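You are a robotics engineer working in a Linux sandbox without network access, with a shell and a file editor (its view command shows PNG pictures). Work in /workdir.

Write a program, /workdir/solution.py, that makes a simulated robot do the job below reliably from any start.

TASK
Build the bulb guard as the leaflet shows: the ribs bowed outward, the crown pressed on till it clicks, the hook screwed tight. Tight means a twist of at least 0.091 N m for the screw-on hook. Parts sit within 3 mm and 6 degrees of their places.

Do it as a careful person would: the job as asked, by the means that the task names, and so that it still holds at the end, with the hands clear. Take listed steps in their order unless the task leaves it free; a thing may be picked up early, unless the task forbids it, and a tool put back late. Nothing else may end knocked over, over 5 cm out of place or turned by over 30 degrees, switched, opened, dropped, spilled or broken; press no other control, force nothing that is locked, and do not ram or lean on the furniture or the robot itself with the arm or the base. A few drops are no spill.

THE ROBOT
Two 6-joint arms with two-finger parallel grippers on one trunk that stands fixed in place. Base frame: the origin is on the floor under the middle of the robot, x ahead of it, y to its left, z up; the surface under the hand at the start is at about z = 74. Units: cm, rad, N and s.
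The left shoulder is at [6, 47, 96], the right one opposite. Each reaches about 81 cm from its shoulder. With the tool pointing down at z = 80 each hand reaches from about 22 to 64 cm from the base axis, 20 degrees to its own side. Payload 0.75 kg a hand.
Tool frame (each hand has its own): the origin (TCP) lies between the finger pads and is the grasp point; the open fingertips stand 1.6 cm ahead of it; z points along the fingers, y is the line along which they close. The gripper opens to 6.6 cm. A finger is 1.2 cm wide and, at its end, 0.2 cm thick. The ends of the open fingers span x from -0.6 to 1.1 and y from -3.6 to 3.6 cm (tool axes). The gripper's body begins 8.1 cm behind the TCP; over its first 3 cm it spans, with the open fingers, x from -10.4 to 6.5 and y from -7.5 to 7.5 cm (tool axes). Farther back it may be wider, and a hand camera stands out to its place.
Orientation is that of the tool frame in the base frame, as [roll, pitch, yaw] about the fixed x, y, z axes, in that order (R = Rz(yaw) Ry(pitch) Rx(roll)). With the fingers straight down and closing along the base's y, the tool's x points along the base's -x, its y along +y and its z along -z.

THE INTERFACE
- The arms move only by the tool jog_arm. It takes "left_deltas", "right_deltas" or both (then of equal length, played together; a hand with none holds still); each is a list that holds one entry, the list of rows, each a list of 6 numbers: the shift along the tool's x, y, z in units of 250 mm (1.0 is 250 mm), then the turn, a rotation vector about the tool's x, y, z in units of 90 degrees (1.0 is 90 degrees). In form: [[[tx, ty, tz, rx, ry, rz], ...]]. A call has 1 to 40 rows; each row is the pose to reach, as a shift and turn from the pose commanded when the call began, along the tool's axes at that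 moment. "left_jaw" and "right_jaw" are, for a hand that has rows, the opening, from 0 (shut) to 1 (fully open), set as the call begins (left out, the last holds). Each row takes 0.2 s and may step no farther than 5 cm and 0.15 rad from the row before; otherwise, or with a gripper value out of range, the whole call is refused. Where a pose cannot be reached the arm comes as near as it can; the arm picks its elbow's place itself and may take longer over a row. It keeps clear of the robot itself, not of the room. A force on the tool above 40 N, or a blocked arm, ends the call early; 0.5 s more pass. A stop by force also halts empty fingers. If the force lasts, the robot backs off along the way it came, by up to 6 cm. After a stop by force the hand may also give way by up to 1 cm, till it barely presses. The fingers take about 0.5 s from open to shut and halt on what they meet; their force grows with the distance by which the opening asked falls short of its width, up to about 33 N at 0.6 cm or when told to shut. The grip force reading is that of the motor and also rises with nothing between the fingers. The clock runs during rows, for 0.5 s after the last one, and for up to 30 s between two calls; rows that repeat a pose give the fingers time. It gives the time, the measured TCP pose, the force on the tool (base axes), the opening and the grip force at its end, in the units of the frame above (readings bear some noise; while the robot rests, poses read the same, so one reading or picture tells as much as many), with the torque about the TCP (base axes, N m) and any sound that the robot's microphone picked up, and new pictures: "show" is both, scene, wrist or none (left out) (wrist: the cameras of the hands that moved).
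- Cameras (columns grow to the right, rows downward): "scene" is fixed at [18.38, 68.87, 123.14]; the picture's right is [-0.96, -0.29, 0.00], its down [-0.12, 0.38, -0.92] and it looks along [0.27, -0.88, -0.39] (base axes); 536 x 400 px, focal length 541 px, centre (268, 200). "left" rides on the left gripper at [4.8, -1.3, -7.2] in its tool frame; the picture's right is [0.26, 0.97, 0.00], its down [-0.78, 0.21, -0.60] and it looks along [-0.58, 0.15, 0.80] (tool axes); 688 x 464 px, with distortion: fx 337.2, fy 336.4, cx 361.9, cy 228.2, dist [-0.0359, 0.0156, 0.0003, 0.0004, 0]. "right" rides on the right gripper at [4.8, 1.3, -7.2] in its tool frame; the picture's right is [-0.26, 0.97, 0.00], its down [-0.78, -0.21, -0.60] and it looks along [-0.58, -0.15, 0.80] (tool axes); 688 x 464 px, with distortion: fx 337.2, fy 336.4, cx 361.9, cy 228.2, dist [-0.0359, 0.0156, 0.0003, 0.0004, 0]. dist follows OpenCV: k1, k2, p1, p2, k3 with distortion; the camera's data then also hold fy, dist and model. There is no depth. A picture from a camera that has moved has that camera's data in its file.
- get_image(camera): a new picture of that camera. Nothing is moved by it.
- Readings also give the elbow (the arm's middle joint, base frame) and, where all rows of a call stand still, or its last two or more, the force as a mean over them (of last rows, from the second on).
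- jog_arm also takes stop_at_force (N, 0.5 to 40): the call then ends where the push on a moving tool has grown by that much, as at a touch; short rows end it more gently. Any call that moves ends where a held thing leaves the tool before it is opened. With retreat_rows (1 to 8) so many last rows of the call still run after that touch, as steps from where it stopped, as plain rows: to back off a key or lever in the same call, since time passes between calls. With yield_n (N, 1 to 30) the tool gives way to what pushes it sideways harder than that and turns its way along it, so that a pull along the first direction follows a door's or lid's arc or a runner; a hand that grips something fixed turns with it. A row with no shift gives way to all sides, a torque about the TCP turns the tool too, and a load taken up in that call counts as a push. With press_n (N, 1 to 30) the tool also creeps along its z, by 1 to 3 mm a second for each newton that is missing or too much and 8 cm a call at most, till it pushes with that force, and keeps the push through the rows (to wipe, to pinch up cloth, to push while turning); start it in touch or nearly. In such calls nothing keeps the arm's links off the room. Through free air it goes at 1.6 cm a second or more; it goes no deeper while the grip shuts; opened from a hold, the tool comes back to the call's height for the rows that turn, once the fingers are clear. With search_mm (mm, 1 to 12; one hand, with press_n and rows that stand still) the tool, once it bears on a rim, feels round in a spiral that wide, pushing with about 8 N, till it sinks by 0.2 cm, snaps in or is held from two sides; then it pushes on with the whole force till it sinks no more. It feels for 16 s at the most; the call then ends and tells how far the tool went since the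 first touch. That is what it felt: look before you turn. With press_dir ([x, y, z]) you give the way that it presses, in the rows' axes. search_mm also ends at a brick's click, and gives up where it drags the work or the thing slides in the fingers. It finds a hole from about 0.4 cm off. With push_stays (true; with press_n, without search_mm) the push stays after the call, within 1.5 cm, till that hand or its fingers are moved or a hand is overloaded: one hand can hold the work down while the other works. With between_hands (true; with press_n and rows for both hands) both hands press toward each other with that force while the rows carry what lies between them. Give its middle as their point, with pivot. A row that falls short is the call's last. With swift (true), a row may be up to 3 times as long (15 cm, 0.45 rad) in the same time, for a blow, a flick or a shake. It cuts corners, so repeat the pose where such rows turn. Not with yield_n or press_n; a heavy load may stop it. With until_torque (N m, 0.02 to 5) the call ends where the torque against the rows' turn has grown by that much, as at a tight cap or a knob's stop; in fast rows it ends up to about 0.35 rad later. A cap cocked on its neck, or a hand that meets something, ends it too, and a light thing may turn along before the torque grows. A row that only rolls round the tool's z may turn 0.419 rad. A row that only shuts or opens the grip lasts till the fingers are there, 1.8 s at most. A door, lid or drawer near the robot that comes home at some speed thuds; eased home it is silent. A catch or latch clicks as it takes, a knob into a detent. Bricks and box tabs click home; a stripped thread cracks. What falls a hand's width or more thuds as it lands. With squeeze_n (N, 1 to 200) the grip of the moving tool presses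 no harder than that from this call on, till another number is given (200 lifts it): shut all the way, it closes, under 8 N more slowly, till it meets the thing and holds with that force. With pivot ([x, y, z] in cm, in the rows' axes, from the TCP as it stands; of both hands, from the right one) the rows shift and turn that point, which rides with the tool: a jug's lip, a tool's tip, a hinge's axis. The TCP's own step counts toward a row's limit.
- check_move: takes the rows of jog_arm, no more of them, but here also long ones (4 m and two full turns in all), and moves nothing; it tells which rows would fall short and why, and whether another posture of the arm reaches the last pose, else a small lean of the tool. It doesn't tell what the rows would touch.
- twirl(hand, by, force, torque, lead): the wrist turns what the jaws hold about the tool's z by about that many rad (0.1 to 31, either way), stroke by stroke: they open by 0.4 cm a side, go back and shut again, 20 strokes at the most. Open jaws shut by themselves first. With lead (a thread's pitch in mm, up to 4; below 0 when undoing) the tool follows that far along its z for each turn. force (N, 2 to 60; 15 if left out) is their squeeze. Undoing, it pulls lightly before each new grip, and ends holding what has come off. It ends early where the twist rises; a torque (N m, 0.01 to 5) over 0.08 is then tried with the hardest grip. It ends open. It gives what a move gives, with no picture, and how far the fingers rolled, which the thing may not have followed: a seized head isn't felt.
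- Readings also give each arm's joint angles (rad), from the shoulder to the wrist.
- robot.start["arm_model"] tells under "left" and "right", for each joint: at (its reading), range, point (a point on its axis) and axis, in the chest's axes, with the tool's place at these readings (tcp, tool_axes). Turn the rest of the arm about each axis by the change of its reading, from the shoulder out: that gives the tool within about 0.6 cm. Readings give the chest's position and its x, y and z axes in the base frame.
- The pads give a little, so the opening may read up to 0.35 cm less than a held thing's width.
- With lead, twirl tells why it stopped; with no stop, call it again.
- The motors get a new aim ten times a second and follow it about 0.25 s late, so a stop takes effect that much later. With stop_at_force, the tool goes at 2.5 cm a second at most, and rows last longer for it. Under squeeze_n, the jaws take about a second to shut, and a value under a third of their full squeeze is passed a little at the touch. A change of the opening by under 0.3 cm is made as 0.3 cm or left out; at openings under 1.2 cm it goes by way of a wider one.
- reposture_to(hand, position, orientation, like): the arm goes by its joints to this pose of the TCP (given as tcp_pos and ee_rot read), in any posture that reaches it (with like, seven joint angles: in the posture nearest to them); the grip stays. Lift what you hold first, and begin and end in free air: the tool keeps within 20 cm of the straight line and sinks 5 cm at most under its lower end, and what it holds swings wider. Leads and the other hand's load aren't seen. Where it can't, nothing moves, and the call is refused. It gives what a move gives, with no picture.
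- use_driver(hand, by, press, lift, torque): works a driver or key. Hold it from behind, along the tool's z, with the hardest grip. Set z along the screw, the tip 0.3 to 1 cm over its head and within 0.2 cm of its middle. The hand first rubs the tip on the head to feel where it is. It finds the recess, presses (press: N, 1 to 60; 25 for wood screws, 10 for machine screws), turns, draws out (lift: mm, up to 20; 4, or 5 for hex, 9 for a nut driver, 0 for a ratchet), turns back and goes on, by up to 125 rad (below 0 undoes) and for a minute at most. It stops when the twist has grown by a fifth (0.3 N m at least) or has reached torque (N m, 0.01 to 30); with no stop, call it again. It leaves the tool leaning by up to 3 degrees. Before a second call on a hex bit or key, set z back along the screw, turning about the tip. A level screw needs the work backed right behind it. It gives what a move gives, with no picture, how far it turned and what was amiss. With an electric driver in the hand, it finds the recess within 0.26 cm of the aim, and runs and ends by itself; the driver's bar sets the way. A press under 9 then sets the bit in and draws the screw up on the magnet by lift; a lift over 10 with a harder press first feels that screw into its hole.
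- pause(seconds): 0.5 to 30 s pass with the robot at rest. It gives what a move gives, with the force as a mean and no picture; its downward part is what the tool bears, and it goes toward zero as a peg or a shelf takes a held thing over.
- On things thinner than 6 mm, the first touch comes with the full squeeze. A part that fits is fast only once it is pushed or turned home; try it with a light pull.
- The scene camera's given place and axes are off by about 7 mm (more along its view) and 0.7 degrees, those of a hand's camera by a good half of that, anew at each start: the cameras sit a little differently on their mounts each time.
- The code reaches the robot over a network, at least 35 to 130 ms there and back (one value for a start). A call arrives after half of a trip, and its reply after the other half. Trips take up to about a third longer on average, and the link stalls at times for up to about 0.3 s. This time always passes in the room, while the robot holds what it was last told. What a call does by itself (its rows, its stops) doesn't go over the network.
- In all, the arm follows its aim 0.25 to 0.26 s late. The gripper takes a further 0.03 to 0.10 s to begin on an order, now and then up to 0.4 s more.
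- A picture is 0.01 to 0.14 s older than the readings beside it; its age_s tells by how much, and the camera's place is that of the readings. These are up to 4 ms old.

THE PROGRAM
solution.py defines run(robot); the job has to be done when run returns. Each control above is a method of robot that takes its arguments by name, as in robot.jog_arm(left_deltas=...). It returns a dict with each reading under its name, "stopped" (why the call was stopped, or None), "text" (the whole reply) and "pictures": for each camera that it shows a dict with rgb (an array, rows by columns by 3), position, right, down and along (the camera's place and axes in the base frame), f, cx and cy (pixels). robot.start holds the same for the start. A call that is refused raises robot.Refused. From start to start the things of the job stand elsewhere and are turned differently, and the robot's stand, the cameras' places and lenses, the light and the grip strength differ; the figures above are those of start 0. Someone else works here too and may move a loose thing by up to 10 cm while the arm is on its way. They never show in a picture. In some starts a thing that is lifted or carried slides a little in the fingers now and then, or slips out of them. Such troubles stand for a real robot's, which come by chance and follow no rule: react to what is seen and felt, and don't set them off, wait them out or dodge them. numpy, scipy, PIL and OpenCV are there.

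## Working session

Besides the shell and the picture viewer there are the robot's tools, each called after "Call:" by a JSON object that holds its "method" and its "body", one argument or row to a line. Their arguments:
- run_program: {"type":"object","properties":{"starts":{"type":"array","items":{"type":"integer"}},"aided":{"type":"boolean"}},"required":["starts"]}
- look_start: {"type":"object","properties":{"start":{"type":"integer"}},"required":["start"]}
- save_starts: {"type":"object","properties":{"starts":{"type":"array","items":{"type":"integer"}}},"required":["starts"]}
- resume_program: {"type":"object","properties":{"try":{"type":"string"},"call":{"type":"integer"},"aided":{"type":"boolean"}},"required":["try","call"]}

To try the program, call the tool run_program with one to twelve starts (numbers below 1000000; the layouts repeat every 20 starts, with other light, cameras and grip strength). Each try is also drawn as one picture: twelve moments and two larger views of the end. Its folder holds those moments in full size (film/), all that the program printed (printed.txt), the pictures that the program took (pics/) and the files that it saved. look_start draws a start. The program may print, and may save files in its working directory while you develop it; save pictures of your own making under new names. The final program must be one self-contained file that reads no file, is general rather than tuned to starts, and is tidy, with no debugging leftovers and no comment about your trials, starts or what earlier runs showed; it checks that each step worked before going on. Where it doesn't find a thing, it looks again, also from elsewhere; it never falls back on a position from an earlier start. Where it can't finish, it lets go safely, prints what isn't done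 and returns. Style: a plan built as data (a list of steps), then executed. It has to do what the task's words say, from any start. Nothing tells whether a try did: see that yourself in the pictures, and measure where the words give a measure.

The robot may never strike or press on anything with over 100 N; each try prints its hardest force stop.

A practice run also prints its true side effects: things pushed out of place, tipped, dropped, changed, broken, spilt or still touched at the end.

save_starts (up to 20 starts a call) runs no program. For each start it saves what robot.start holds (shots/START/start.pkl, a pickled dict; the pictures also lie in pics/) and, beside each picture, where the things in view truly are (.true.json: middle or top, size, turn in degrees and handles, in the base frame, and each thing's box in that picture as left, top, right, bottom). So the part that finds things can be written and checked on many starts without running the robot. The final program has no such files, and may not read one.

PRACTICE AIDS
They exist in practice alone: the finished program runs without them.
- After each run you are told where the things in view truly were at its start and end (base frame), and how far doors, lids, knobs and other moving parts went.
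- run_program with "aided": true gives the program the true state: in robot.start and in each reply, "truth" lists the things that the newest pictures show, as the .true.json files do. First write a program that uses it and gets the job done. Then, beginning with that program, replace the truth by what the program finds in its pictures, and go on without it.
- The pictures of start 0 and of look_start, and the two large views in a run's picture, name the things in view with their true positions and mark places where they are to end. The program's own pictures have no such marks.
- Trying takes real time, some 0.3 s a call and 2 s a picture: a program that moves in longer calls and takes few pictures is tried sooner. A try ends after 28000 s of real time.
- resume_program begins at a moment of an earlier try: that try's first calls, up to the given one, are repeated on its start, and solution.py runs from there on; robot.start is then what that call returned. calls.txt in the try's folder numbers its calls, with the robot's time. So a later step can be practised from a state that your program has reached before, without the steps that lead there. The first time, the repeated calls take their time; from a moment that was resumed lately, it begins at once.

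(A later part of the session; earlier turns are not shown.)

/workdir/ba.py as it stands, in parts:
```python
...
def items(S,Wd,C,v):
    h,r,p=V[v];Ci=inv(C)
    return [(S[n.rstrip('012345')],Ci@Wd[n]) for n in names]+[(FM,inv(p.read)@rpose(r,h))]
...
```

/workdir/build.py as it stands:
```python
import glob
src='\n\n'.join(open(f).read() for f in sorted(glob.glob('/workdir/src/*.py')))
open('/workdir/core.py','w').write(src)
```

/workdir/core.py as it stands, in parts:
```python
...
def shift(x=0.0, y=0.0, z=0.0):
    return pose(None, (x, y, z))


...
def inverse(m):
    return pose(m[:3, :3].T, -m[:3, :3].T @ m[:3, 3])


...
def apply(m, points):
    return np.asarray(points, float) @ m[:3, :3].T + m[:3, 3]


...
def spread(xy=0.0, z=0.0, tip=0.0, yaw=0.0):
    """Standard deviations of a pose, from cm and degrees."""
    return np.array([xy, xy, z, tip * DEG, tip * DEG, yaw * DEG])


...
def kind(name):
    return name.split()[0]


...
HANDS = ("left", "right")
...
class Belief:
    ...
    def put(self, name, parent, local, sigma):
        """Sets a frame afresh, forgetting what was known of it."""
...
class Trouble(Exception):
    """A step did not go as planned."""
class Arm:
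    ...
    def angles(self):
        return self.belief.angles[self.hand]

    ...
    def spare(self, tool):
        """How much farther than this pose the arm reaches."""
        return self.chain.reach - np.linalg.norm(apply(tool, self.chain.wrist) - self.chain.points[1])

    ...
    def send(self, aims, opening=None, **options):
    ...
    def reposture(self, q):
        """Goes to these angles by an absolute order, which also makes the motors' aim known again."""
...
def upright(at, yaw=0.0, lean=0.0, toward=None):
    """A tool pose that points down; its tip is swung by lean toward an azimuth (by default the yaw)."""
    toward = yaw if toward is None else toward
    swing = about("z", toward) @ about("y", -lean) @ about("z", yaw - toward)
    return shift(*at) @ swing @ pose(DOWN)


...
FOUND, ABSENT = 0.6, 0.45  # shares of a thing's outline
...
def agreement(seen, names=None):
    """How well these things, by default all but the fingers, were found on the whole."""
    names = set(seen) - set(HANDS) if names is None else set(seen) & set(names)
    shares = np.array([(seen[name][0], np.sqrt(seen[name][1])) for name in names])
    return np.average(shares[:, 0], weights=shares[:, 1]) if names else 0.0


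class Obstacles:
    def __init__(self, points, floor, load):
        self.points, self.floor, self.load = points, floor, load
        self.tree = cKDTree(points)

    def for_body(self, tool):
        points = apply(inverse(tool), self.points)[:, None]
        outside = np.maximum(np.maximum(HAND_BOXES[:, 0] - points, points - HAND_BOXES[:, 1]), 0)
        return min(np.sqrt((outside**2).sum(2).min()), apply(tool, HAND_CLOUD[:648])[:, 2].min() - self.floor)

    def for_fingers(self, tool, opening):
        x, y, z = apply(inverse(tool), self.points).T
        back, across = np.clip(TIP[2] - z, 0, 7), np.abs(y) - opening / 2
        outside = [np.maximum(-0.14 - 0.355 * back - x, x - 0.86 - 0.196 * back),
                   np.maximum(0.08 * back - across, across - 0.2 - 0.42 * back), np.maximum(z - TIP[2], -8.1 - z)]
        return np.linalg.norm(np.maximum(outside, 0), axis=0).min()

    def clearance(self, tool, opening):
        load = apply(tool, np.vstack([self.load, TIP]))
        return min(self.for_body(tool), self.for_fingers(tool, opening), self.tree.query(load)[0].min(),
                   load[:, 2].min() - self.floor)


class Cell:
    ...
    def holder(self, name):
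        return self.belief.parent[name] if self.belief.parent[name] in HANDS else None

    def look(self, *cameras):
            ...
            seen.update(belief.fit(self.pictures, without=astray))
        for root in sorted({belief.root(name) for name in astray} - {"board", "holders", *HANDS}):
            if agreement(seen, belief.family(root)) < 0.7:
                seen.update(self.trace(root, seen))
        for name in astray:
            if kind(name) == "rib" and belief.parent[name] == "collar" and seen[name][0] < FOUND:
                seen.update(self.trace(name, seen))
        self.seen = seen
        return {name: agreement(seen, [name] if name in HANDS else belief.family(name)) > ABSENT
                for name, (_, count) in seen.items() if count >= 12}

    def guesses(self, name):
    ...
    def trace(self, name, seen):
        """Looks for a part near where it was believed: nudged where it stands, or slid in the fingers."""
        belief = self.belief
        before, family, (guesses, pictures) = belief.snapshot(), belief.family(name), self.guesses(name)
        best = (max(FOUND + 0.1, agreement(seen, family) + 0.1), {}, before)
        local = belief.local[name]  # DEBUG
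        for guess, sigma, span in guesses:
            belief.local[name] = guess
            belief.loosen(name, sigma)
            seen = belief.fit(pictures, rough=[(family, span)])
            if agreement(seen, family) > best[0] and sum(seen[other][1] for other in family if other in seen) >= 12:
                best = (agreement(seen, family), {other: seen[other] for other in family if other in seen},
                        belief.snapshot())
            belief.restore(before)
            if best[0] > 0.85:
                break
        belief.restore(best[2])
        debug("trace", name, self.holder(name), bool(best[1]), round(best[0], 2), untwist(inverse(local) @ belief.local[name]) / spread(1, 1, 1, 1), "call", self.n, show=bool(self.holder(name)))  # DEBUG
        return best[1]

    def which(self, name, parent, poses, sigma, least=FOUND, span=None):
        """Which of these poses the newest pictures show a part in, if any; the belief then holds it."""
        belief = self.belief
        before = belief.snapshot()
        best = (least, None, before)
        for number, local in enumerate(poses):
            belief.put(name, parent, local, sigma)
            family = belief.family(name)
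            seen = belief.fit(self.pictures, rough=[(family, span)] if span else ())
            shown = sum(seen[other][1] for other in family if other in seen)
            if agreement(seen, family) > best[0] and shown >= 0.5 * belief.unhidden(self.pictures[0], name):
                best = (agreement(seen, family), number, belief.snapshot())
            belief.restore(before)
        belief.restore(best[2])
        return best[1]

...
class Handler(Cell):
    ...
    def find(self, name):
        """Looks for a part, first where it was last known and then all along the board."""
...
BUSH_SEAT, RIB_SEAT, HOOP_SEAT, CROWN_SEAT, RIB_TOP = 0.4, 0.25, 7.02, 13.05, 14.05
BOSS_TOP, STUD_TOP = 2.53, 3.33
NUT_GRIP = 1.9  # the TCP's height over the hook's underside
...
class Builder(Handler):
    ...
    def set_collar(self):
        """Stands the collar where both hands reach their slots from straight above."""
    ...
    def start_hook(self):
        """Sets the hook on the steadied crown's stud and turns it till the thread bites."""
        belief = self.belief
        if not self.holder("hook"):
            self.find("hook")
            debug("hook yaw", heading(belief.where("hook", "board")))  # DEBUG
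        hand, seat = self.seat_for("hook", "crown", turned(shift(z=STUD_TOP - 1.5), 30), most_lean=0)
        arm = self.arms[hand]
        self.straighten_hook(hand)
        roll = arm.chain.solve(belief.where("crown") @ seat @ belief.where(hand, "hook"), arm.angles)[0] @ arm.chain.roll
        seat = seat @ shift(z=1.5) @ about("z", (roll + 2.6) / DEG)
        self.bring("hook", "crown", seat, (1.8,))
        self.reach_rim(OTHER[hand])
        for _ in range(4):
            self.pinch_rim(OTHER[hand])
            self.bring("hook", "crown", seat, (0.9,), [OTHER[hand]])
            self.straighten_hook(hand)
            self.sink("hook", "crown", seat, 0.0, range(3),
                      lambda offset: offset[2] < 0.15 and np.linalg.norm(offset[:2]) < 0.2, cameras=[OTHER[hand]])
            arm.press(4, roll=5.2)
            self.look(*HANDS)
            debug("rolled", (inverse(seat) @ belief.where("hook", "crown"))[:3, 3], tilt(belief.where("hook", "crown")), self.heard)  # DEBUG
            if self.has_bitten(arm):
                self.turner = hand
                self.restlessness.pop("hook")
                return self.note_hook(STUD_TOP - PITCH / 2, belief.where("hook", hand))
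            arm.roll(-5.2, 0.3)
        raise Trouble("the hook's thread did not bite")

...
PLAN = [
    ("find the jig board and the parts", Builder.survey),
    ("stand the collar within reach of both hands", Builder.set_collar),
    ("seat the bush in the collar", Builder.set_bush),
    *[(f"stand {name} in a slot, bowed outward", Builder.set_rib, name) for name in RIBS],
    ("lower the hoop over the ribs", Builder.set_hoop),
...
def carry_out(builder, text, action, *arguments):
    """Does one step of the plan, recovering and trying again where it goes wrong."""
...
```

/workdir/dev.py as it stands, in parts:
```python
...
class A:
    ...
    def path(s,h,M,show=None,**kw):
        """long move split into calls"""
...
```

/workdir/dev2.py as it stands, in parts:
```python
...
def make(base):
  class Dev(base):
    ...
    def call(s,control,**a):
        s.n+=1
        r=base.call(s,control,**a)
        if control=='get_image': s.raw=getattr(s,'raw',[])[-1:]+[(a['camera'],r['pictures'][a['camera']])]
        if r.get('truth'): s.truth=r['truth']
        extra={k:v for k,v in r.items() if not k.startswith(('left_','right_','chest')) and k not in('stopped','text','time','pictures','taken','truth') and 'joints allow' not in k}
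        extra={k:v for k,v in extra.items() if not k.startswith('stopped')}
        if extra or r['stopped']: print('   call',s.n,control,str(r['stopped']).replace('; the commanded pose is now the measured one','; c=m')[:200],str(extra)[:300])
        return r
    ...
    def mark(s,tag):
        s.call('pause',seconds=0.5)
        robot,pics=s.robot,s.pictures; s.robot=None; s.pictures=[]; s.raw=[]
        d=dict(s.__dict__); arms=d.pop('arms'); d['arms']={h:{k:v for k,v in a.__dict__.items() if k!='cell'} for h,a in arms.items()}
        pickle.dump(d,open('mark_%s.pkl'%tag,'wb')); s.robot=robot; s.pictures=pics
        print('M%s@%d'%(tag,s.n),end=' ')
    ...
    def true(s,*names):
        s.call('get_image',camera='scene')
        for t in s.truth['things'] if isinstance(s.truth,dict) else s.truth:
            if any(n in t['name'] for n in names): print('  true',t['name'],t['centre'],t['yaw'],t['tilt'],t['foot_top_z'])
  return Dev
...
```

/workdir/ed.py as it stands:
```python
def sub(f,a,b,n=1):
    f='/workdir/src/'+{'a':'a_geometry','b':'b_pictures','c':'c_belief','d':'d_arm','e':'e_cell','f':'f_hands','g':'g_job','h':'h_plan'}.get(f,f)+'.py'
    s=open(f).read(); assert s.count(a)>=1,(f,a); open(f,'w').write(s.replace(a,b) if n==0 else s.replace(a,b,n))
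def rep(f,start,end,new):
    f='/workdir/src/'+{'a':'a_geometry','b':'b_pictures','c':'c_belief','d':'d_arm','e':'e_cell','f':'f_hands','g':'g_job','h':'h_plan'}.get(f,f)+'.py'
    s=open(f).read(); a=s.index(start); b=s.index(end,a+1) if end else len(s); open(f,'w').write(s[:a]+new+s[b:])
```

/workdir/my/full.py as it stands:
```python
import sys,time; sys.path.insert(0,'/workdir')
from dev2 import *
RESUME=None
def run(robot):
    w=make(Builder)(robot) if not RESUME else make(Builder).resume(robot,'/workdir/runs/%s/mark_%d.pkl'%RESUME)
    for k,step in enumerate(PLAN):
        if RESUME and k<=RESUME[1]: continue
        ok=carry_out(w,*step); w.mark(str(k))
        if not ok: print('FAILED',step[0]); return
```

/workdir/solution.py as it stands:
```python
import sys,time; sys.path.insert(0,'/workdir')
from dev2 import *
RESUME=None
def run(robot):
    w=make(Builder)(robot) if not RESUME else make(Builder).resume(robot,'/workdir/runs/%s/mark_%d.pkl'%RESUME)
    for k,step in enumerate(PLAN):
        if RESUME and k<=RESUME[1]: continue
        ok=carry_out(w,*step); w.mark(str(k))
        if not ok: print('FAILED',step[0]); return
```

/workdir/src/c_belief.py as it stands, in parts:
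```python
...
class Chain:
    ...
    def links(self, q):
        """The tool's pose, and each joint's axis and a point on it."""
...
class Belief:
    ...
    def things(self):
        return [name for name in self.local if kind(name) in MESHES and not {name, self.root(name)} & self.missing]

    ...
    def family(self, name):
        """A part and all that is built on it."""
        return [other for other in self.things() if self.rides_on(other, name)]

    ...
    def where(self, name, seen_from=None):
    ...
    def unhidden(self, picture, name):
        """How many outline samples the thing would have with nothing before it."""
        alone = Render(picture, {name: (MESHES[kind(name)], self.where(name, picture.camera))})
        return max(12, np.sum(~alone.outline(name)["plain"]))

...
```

```bash
cd /workdir; cat > /tmp/e5.py <<'EOF'
import sys; sys.path.insert(0,'/workdir')
from ed import *
sub('e','''        return {name: agreement(seen, [name] if name in HANDS else belief.family(name)) > ABSENT
                for name, (_, count) in seen.items() if count >= 12}
''','''        return {name: agreement(seen, belief.family(name)) > ABSENT
                for name in belief.things() if length(seen, belief.family(name)) >= 12}
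''')
sub('e','''class Obstacles''','''def length(seen, names):
    return sum(seen[name][1] for name in names if name in seen)


class Obstacles''')
sub('e','sum(seen[other][1] for other in family if other in seen) >= 12','length(seen, family) >= 12')
sub('e','''            shown = sum(seen[other][1] for other in family if other in seen)
            if agreement(seen, family) > best[0] and shown >= 0.5 * belief.unhidden(self.pictures[0], name):''',
'''            if agreement(seen, family) > best[0] and length(seen, family) >= belief.unhidden(self.pictures[0], name) / 2:''')
sub('g','''        if not self.holder("hook"):
            self.find("hook")''','''        over_stud = belief.where("collar") @ upright((0, 0, CROWN_SEAT + STUD_TOP + NUT_GRIP + 1))
        if self.holder("collar") or not self.holder("hook") and min(arm.spare(over_stud) for arm in self.arms.values()) < 0:
            self.set_collar()
        if not self.holder("hook"):
            self.find("hook")''')
EOF
python3 /tmp/e5.py; python3 build.py; cp solution.py my/full.py
cat > my/drops.py <<'EOF'
import sys,time,traceback; sys.path.insert(0,'/workdir')
from dev2 import *
def stiffness(w):
    arm=w.arms['right']; rng=np.random.default_rng(0); X=[];Y=[]
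    q0=arm.angles.copy()
    for k in range(14):
        aim=q0+arm.sag+rng.uniform(-1,1,6)*[.003,.012,.005,.002,.006,.003]
        r=arm.send([aim]*5)
        tool,axes,pts=arm.chain.links(arm.angles)
        F=np.array(r['right_ft_force']);T=np.array(r['right_wrist_torque'])
        tau=np.cross(axes,(tool[:3,3]-pts)/100)@F+axes@T
        X.append(aim-arm.angles);Y.append(tau)
    X,Y=np.array(X),np.array(Y)
    print('K',[ (round(np.polyfit(X[:,j],Y[:,j],1)[0],1),round(np.corrcoef(X[:,j],Y[:,j])[0,1],2)) for j in range(6)])
def run(robot):
    rng=np.random.default_rng(int(robot.start['pictures']['scene']['rgb'].sum()))
    class W(make(Builder)):
        count=None
        def call(s,control,**a):
            hand=[h for h in HANDS if h+'_deltas' in a]
            if s.count is not None and control=='jog_arm' and s.arms[hand[0]].load and len(a[hand[0]+'_deltas'][0])>2:
                s.count-=1
                if s.count<0:
                    h=hand[0]; s.count=None; rows=a[h+'_deltas'][0]; name=s.arms[h].load
                    a[h+'_deltas']=[rows[:rng.integers(len(rows)//3+1,len(rows)+1)]]
                    super().call(control,**a)
                    print('\nDROP',name,'from',s.belief.where(name,'board')[:3,3],'call',s.n)
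                    super().call('jog_arm',**{h+'_deltas':[[[0]*6]*4],h+'_jaw':min(1,(s.arms[h].opening+1.2)/6.6)})
                    super().call('jog_arm',**{h+'_deltas':[[[0]*6]*4],h+'_jaw':0})
                    s.arms[h].reposture(s.arms[h].angles)
                    super().call('get_image',camera='scene')
                    for t in s.truth['things'] if isinstance(s.truth,dict) else s.truth:
                        if kind(name) in t['name'] and (t['tilt']>6 or kind(name)!='rib'): print('  true',apply(inverse(s.belief.where('board')),t['centre']),t['yaw'],t['tilt'],t['foot_top_z'])
                    raise Trouble('dropped')
            return super().call(control,**a)
    w=W(robot)
    for k,step in enumerate(PLAN[:9]):
        if k==1: stiffness(w)
        if k==2: continue
        if k>=3: w.count=int(rng.integers(0,5))
        try: ok=carry_out(w,*step)
        except Exception: traceback.print_exc(file=sys.stdout); return
        w.count=None; w.mark(str(k))
        if not ok and w.belief.missing:
            w.lost=list(w.belief.missing)
            for n in w.lost: w.belief.missing.discard(n); w.belief.put(n,'board',shift(0,0,-60),spread())
        elif not ok: print('FAILED'); return
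EOF
cp my/drops.py solution.py
```

```text
(no output)
```

Call:
{"method": "run_program", "body": {
  "starts": [2,3,10,5],
  "aided": true
}}

```text
start 2: the program ran to its end; ended at 340 s after 151 calls; force stops 0; side effects: none; picture: runs/047_start2/film.png
truly, at the start (base frame, cm): guard collar middle [43.1, -0.6, 76.9], turned -92.0 degrees; holder bush middle [36.0, 12.6, 77.3], turned -92.0 degrees; curved guard rib middle [39.4, 20.0, 82.9], turned -2.0 degrees; curved guard rib middle [39.6, 26.2, 82.9], turned -2.0 degrees; curved guard rib middle [39.8, 32.4, 82.9], turned -2.0 degrees; curved guard rib middle [37.2, -21.0, 82.9], turned -2.0 degrees; curved guard rib middle [37.0, -27.2, 82.9], turned -2.0 degrees; curved guard rib middle [36.9, -33.4, 82.9], turned -2.0 degrees; guard hoop middle [51.1, 18.1, 76.8], turned -92.0 degrees; guard crown middle [51.1, -17.9, 77.7], turned -92.0 degrees; screw-on hook middle [35.7, -13.0, 78.9], turned -92.0 degrees; bulb guard jig board middle [43.1, -0.6, 75.6], turned -92.0 degrees; bulb guard leaflet middle [73.3, 5.2, 87.3], turned -93.0 degrees
truly, at the end (base frame, cm): guard collar middle [32.6, 0.9, 76.9], turned -32.0 degrees; holder bush middle [36.0, 12.6, 77.3], turned -92.0 degrees; curved guard rib middle [43.6, 10.9, 77.7], turned -166.0 degrees; curved guard rib middle [39.6, 26.2, 82.9], turned -2.0 degrees; curved guard rib middle [37.2, -21.0, 82.9], turned -2.0 degrees; curved guard rib middle [37.0, -27.2, 82.9], turned -2.0 degrees; curved guard rib middle [36.9, -33.4, 82.9], turned -2.0 degrees; guard hoop middle [51.2, 18.2, 76.8], turned -92.0 degrees; guard crown middle [51.1, -17.9, 77.7], turned -92.0 degrees; screw-on hook middle [35.7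, -13.0, 78.9], turned -92.0 degrees; bulb guard leaflet middle [73.3, 5.2, 87.3], turned -93.0 degrees; bulb guard jig board middle [43.1, -0.6, 75.6], turned -92.0 degrees
M0@18 K [(np.float64(-2.4), np.float64(-0.02)), (np.float64(-24.5), np.float64(-0.73)), (np.float64(-36.6), np.float64(-0.31)), (np.float64(-23.4), np.float64(-0.36)), (np.float64(-19.2), np.float64(-0.28)), (np.float64(2.0), np.float64(0.22))]
M1@59 
DROP rib 1 from [-7.49  9.55  7.6 ] call 78
  true [-0.42 11.89  1.69] -166.0 97 [75.3, 80.0]
stand rib 1 in a slot, bowed outward: dropped
found rib 1 board [18.18  3.38  0.27] 82.76 view 0
stand rib 1 in a slot, bowed outward: the right hand did not get the rib 1 (opening 0.0 cm)
stand rib 1 in a slot, bowed outward: the right arm cannot reach [63. -5. 79.]
stand rib 1 in a slot, bowed outward: the right hand has no free way to [63. -5. 83.]
stand rib 1 in a slot, bowed outward: the right arm cannot reach [63. -5. 79.]
stand rib 1 in a slot, bowed outward: the right arm cannot reach [63. -5. 79.]
M3@151 FAILED

start 3: the program ran to its end; ended at 1076 s after 447 calls; force stops 0; side effects: guard rib1 is still touched; picture: runs/047_start3/film.png
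truly, at the start (base frame, cm): guard collar middle [44.8, 10.8, 76.9], turned -91.0 degrees; holder bush middle [37.6, 23.9, 77.3], turned -91.0 degrees; curved guard rib middle [40.9, 31.4, 82.9], turned -1.0 degrees; curved guard rib middle [41.1, 37.6, 82.9], turned -1.0 degrees; curved guard rib middle [41.2, 43.8, 82.9], turned -1.0 degrees; curved guard rib middle [39.2, -9.6, 82.9], turned -1.0 degrees; curved guard rib middle [39.0, -15.8, 82.9], turned -1.0 degrees; curved guard rib middle [38.9, -22.0, 82.9], turned -1.0 degrees; guard hoop middle [52.7, 29.6, 76.8], turned -91.0 degrees; guard crown middle [53.0, -6.4, 77.7], turned -91.0 degrees; screw-on hook middle [37.6, -1.6, 78.9], turned -91.0 degrees; bulb guard jig board middle [44.8, 10.8, 75.6], turned -91.0 degrees; bulb guard leaflet middle [77.2, 1.7, 87.3], turned -79.0 degrees
truly, at the end (base frame, cm): guard collar middle [34.1, 0.0, 76.9], turned -91.0 degrees; holder bush middle [37.6, 23.9, 77.3], turned -91.0 degrees; curved guard rib middle [40.7, -8.1, 78.9], turned -117.0 degrees; curved guard rib middle [44.7, -4.3, 77.6], turned -25.0 degrees; curved guard rib middle [41.2, 43.8, 82.9], turned -1.0 degrees; curved guard rib middle [39.2, -9.6, 82.9], turned -1.0 degrees; curved guard rib middle [39.0, -15.8, 82.9], turned -1.0 degrees; curved guard rib middle [38.9, -22.0, 82.9], turned -1.0 degrees; guard hoop middle [52.7, 29.6, 76.8], turned -91.0 degrees; guard crown middle [53.0, -6.4, 77.7], turned -91.0 degrees; screw-on hook middle [36.9, 15.6, 78.9], turned 119.0 degrees; bulb guard jig board middle [44.8, 10.8, 75.6], turned -91.0 degrees; bulb guard leaflet middle [77.2, 1.7, 87.3], turned -79.0 degrees; folded yellow t-shirt middle [62.5, -46.8, 75.0], turned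 -91.0 degrees; folded yellow t-shirt middle [61.5, -47.2, 77.1], turned -89.0 degrees
M0@18 K [(np.float64(-18.8), np.float64(-0.19)), (np.float64(-21.3), np.float64(-0.68)), (np.float64(-62.9), np.float64(-0.71)), (np.float64(8.5), np.float64(0.12)), (np.float64(-11.8), np.float64(-0.2)), (np.float64(-1.2), np.float64(-0.18))]
M1@82 
DROP rib 1 from [-10.14  19.81   3.63] call 98
  true [-2.48 20.32  1.71] -84.0 91 [76.0, 79.3]
stand rib 1 in a slot, bowed outward: dropped
found rib 1 board [16.87 12.48 -0.1 ] 90.13 view 0
stand rib 1 in a slot, bowed outward: the left hand did not get the rib 1 (opening 0.0 cm)
stand rib 1 in a slot, bowed outward: the rib 1 is not where it was
found rib 1 board [ 5.5  22.19  1.72] 87.7 view 1
trace rib 1 left False 0.7 [0. 0. 0. 0. 0. 0.] call 168
trace rib 1 left True 0.75 [-0.04  0.03 -1.02  1.14  0.64 -6.09] call 174
trace rib 1 right True 0.78 [ 0.14 -1.57 -0.21 -6.91  0.01  8.73] call 183
   call 205 jog_arm None {'heard': 'thud'}
stand rib 1 in a slot, bowed outward: the rib 1 is not where it was let go
found rib 1 board [17.35  8.08  1.61] 87.16 view 0
stand rib 1 in a slot, bowed outward: the rib 1 is not where it was
found rib 1 board [  4.61 -24.44  -0.3 ] 89.28 view 2
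stand rib 1 in a slot, bowed outward: the rib 1 is not where it was
M3@237 
DROP rib 2 from [-7.85 -9.77  1.98] call 260
  true [ -1.98 -18.96   1.67] -19.0 103 [74.5, 80.7]
stand rib 2 in a slot, bowed outward: dropped
trace rib 2 left False 0.7 [0. 0. 0. 0. 0. 0.] call 269
found rib 2 board [ 6.48 -1.56 -0.35] 92.09 view 0
stand rib 2 in a slot, bowed outward: the rib 2 is not where it was
found rib 2 board [7.72 1.7  2.46] 95.43 view 1
trace rib 2 left True 0.87 [-0.16  0.65  0.04 -0.34  1.   -2.43] call 316
trace rib 2 left True 0.73 [-0.7   0.01 -0.13 -0.2   1.2  -1.04] call 322
trace rib 2 left True 0.92 [-1.27 -1.11  0.69  0.3   8.49  4.08] call 325
trace rib 2 right True 0.78 [-0.14 -0.09 -0.11 -0.53  0.82 -1.05] call 382
   call 383 jog_arm None {'heard': 'thud'}
stand rib 2 in a slot, bowed outward: the rib 2 is not where it was let go
found rib 2 board [ -6.21 -10.61   0.51] 91.0 view 0
stand rib 2 in a slot, bowed outward: the rib 2 is not where it was
found rib 2 board [  5.29 -22.71   1.91] 91.05 view 0
stand rib 2 in a slot, bowed outward: the right hand has no free way to [26.  6. 89.]
found rib 2 board [  3.17 -20.6    0.41] 89.96 view 0
stand rib 2 in a slot, bowed outward: the right hand has no free way to [26.  6. 89.]
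M4@447 FAILED

start 10: the program ran to its end; ended at 255 s after 132 calls; force stops 0; side effects: none; picture: runs/047_start10/film.png
truly, at the start (base frame, cm): guard collar middle [49.7, 1.3, 76.9], turned -90.0 degrees; holder bush middle [42.2, 14.3, 77.3], turned -90.0 degrees; curved guard rib middle [45.4, 21.8, 82.9], turned 0.0 degrees; curved guard rib middle [45.4, 28.0, 82.9], turned 0.0 degrees; curved guard rib middle [45.5, 34.2, 82.9], turned 0.0 degrees; curved guard rib middle [44.3, -19.2, 82.9], turned 0.0 degrees; curved guard rib middle [44.3, -25.4, 82.9], turned 0.0 degrees; curved guard rib middle [44.3, -31.6, 82.9], turned 0.0 degrees; guard hoop middle [57.2, 20.3, 76.8], turned -90.0 degrees; guard crown middle [58.1, -15.7, 77.7], turned -90.0 degrees; screw-on hook middle [42.6, -11.2, 78.9], turned -90.0 degrees; bulb guard jig board middle [49.7, 1.3, 75.6], turned -90.0 degrees
truly, at the end (base frame, cm): guard collar middle [37.9, 0.6, 76.9], turned -86.0 degrees; holder bush middle [42.2, 14.3, 77.3], turned -90.0 degrees; curved guard rib middle [47.7, 9.3, 77.8], turned 28.0 degrees; curved guard rib middle [45.4, 28.0, 82.9], turned 0.0 degrees; curved guard rib middle [45.5, 34.2, 82.9], turned 0.0 degrees; curved guard rib middle [44.3, -19.2, 82.9], turned 0.0 degrees; curved guard rib middle [44.3, -25.4, 82.9], turned 0.0 degrees; curved guard rib middle [44.3, -31.6, 82.9], turned 0.0 degrees; guard hoop middle [57.2, 20.3, 76.8], turned -90.0 degrees; guard crown middle [58.1, -15.7, 77.7], turned -90.0 degrees; screw-on hook middle [49.4, -10.3, 78.9], turned -59.0 degrees; bulb guard jig board middle [49.7, 1.3, 75.6], turned -90.0 degrees
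M0@18 K [(np.float64(-23.6), np.float64(-0.22)), (np.float64(-17.8), np.float64(-0.47)), (np.float64(-149.9), np.float64(-0.83)), (np.float64(-19.0), np.float64(-0.28)), (np.float64(21.2), np.float64(0.23)), (np.float64(4.3), np.float64(0.43))]
M1@87 
DROP rib 1 from [-9.07  0.2   2.82] call 107
stand rib 1 in a slot, bowed outward: dropped
trace rib 1 left False 0.7 [0. 0. 0. 0. 0. 0.] call 116
found rib 1 board [18.77 -4.04  0.29] 91.78 view 0
stand rib 1 in a slot, bowed outward: no hand has a grip on the rib 1
stand rib 1 in a slot, bowed outward: no hand has a grip on the rib 1
stand rib 1 in a slot, bowed outward: no hand has a grip on the rib 1
stand rib 1 in a slot, bowed outward: no hand has a grip on the rib 1
stand rib 1 in a slot, bowed outward: no hand has a grip on the rib 1
M3@132 FAILED

start 5: the program ran to its end; ended at 294 s after 165 calls; force stops 0; side effects: none; picture: runs/047_start5/film.png
truly, at the start (base frame, cm): guard collar middle [41.9, 15.1, 76.9], turned -90.0 degrees; holder bush middle [34.3, 28.1, 77.3], turned -90.0 degrees; curved guard rib middle [37.5, 35.6, 82.9], turned 0.0 degrees; curved guard rib middle [37.4, 41.8, 82.9], turned 0.0 degrees; curved guard rib middle [37.4, 48.0, 82.9], turned 0.0 degrees; curved guard rib middle [36.7, -5.4, 82.9], turned 0.0 degrees; curved guard rib middle [36.7, -11.6, 82.9], turned 0.0 degrees; curved guard rib middle [36.7, -17.8, 82.9], turned 0.0 degrees; guard hoop middle [49.3, 34.1, 76.8], turned -90.0 degrees; guard crown middle [50.5, -1.9, 77.7], turned -90.0 degrees; screw-on hook middle [34.9, 2.5, 78.9], turned -90.0 degrees; bulb guard jig board middle [41.9, 15.1, 75.6], turned -90.0 degrees; bulb guard leaflet middle [70.0, 9.6, 87.3], turned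 -91.0 degrees
truly, at the end (base frame, cm): guard collar middle [32.5, 1.0, 76.9], turned -29.0 degrees; holder bush middle [34.3, 28.1, 77.3], turned -90.0 degrees; curved guard rib middle [39.3, 36.2, 77.7], turned -95.0 degrees; curved guard rib middle [37.4, 41.8, 82.9], turned 0.0 degrees; curved guard rib middle [37.4, 48.0, 82.9], turned 0.0 degrees; curved guard rib middle [36.7, -11.6, 82.9], turned 0.0 degrees; curved guard rib middle [36.7, -17.8, 82.9], turned 0.0 degrees; guard hoop middle [49.3, 34.1, 76.8], turned -90.0 degrees; guard crown middle [50.5, -1.9, 77.7], turned -90.0 degrees; screw-on hook middle [32.0, 16.6, 78.9], turned 121.0 degrees; bulb guard leaflet middle [70.8, 9.3, 87.3], turned -93.0 degrees; bulb guard jig board middle [41.9, 15.1, 75.6], turned -90.0 degrees
M0@18 K [(np.float64(-56.9), np.float64(-0.62)), (np.float64(-15.4), np.float64(-0.52)), (np.float64(-101.0), np.float64(-0.6)), (np.float64(7.4), np.float64(0.09)), (np.float64(-6.4), np.float64(-0.05)), (np.float64(-1.5), np.float64(-0.25))]
M1@84 
DROP rib 1 from [-10.12  20.83   3.56] call 101
  true [-2.21 20.75  1.57] -95.0 92 [75.9, 79.5]
stand rib 1 in a slot, bowed outward: dropped
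found rib 1 board [17.48 15.96 -0.17] 91.17 view 0
stand rib 1 in a slot, bowed outward: the left hand did not get the rib 1 (opening 0.0 cm)
stand rib 1 in a slot, bowed outward: the left hand did not get the rib 1 (opening 0.0 cm)
stand rib 1 in a slot, bowed outward: the left hand did not get the rib 1 (opening 0.0 cm)
stand rib 1 in a slot, bowed outward: no hand has a grip on the rib 1
stand rib 1 in a slot, bowed outward: no hand has a grip on the rib 1
M3@165 FAILED
```

```bash
cd /workdir; ls; wc -l src/*.py core.py; cat build.py; cat my/full.py
```

```text
__pycache__
an1.py
an2.py
an3.py
ba.pkl
ba.py
bench.py
build.py
core.py
dbg.py
debug.txt
dev.py
dev2.py
ed.py
fing.pkl
fing.py
kin.py
mont.py
my
pics
plot.py
rp.sh
runs
shapes.py
shots
solution.py
src
start0
t1.py
t10.py
t11.py
t12.py
t13.py
t14.py
t15.py
t16.py
t2.py
t3.py
t4.py
t5.py
t6.py
t7.py
t8.py
t9.py
vis.py
zoom.py
   250 src/a_geometry.py
   177 src/b_pictures.py
   269 src/c_belief.py
   178 src/d_arm.py
   238 src/e_cell.py
   370 src/f_hands.py
   357 src/g_job.py
    28 src/h_plan.py
  1881 core.py
  3748 total
import glob
src='\n\n'.join(open(f).read() for f in sorted(glob.glob('/workdir/src/*.py')))
open('/workdir/core.py','w').write(src)
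import sys,time; sys.path.insert(0,'/workdir')
from dev2 import *
RESUME=None
def run(robot):
    w=make(Builder)(robot) if not RESUME else make(Builder).resume(robot,'/workdir/runs/%s/mark_%d.pkl'%RESUME)
    for k,step in enumerate(PLAN):
        if RESUME and k<=RESUME[1]: continue
        ok=carry_out(w,*step); w.mark(str(k))
        if not ok: print('FAILED',step[0]); return
```

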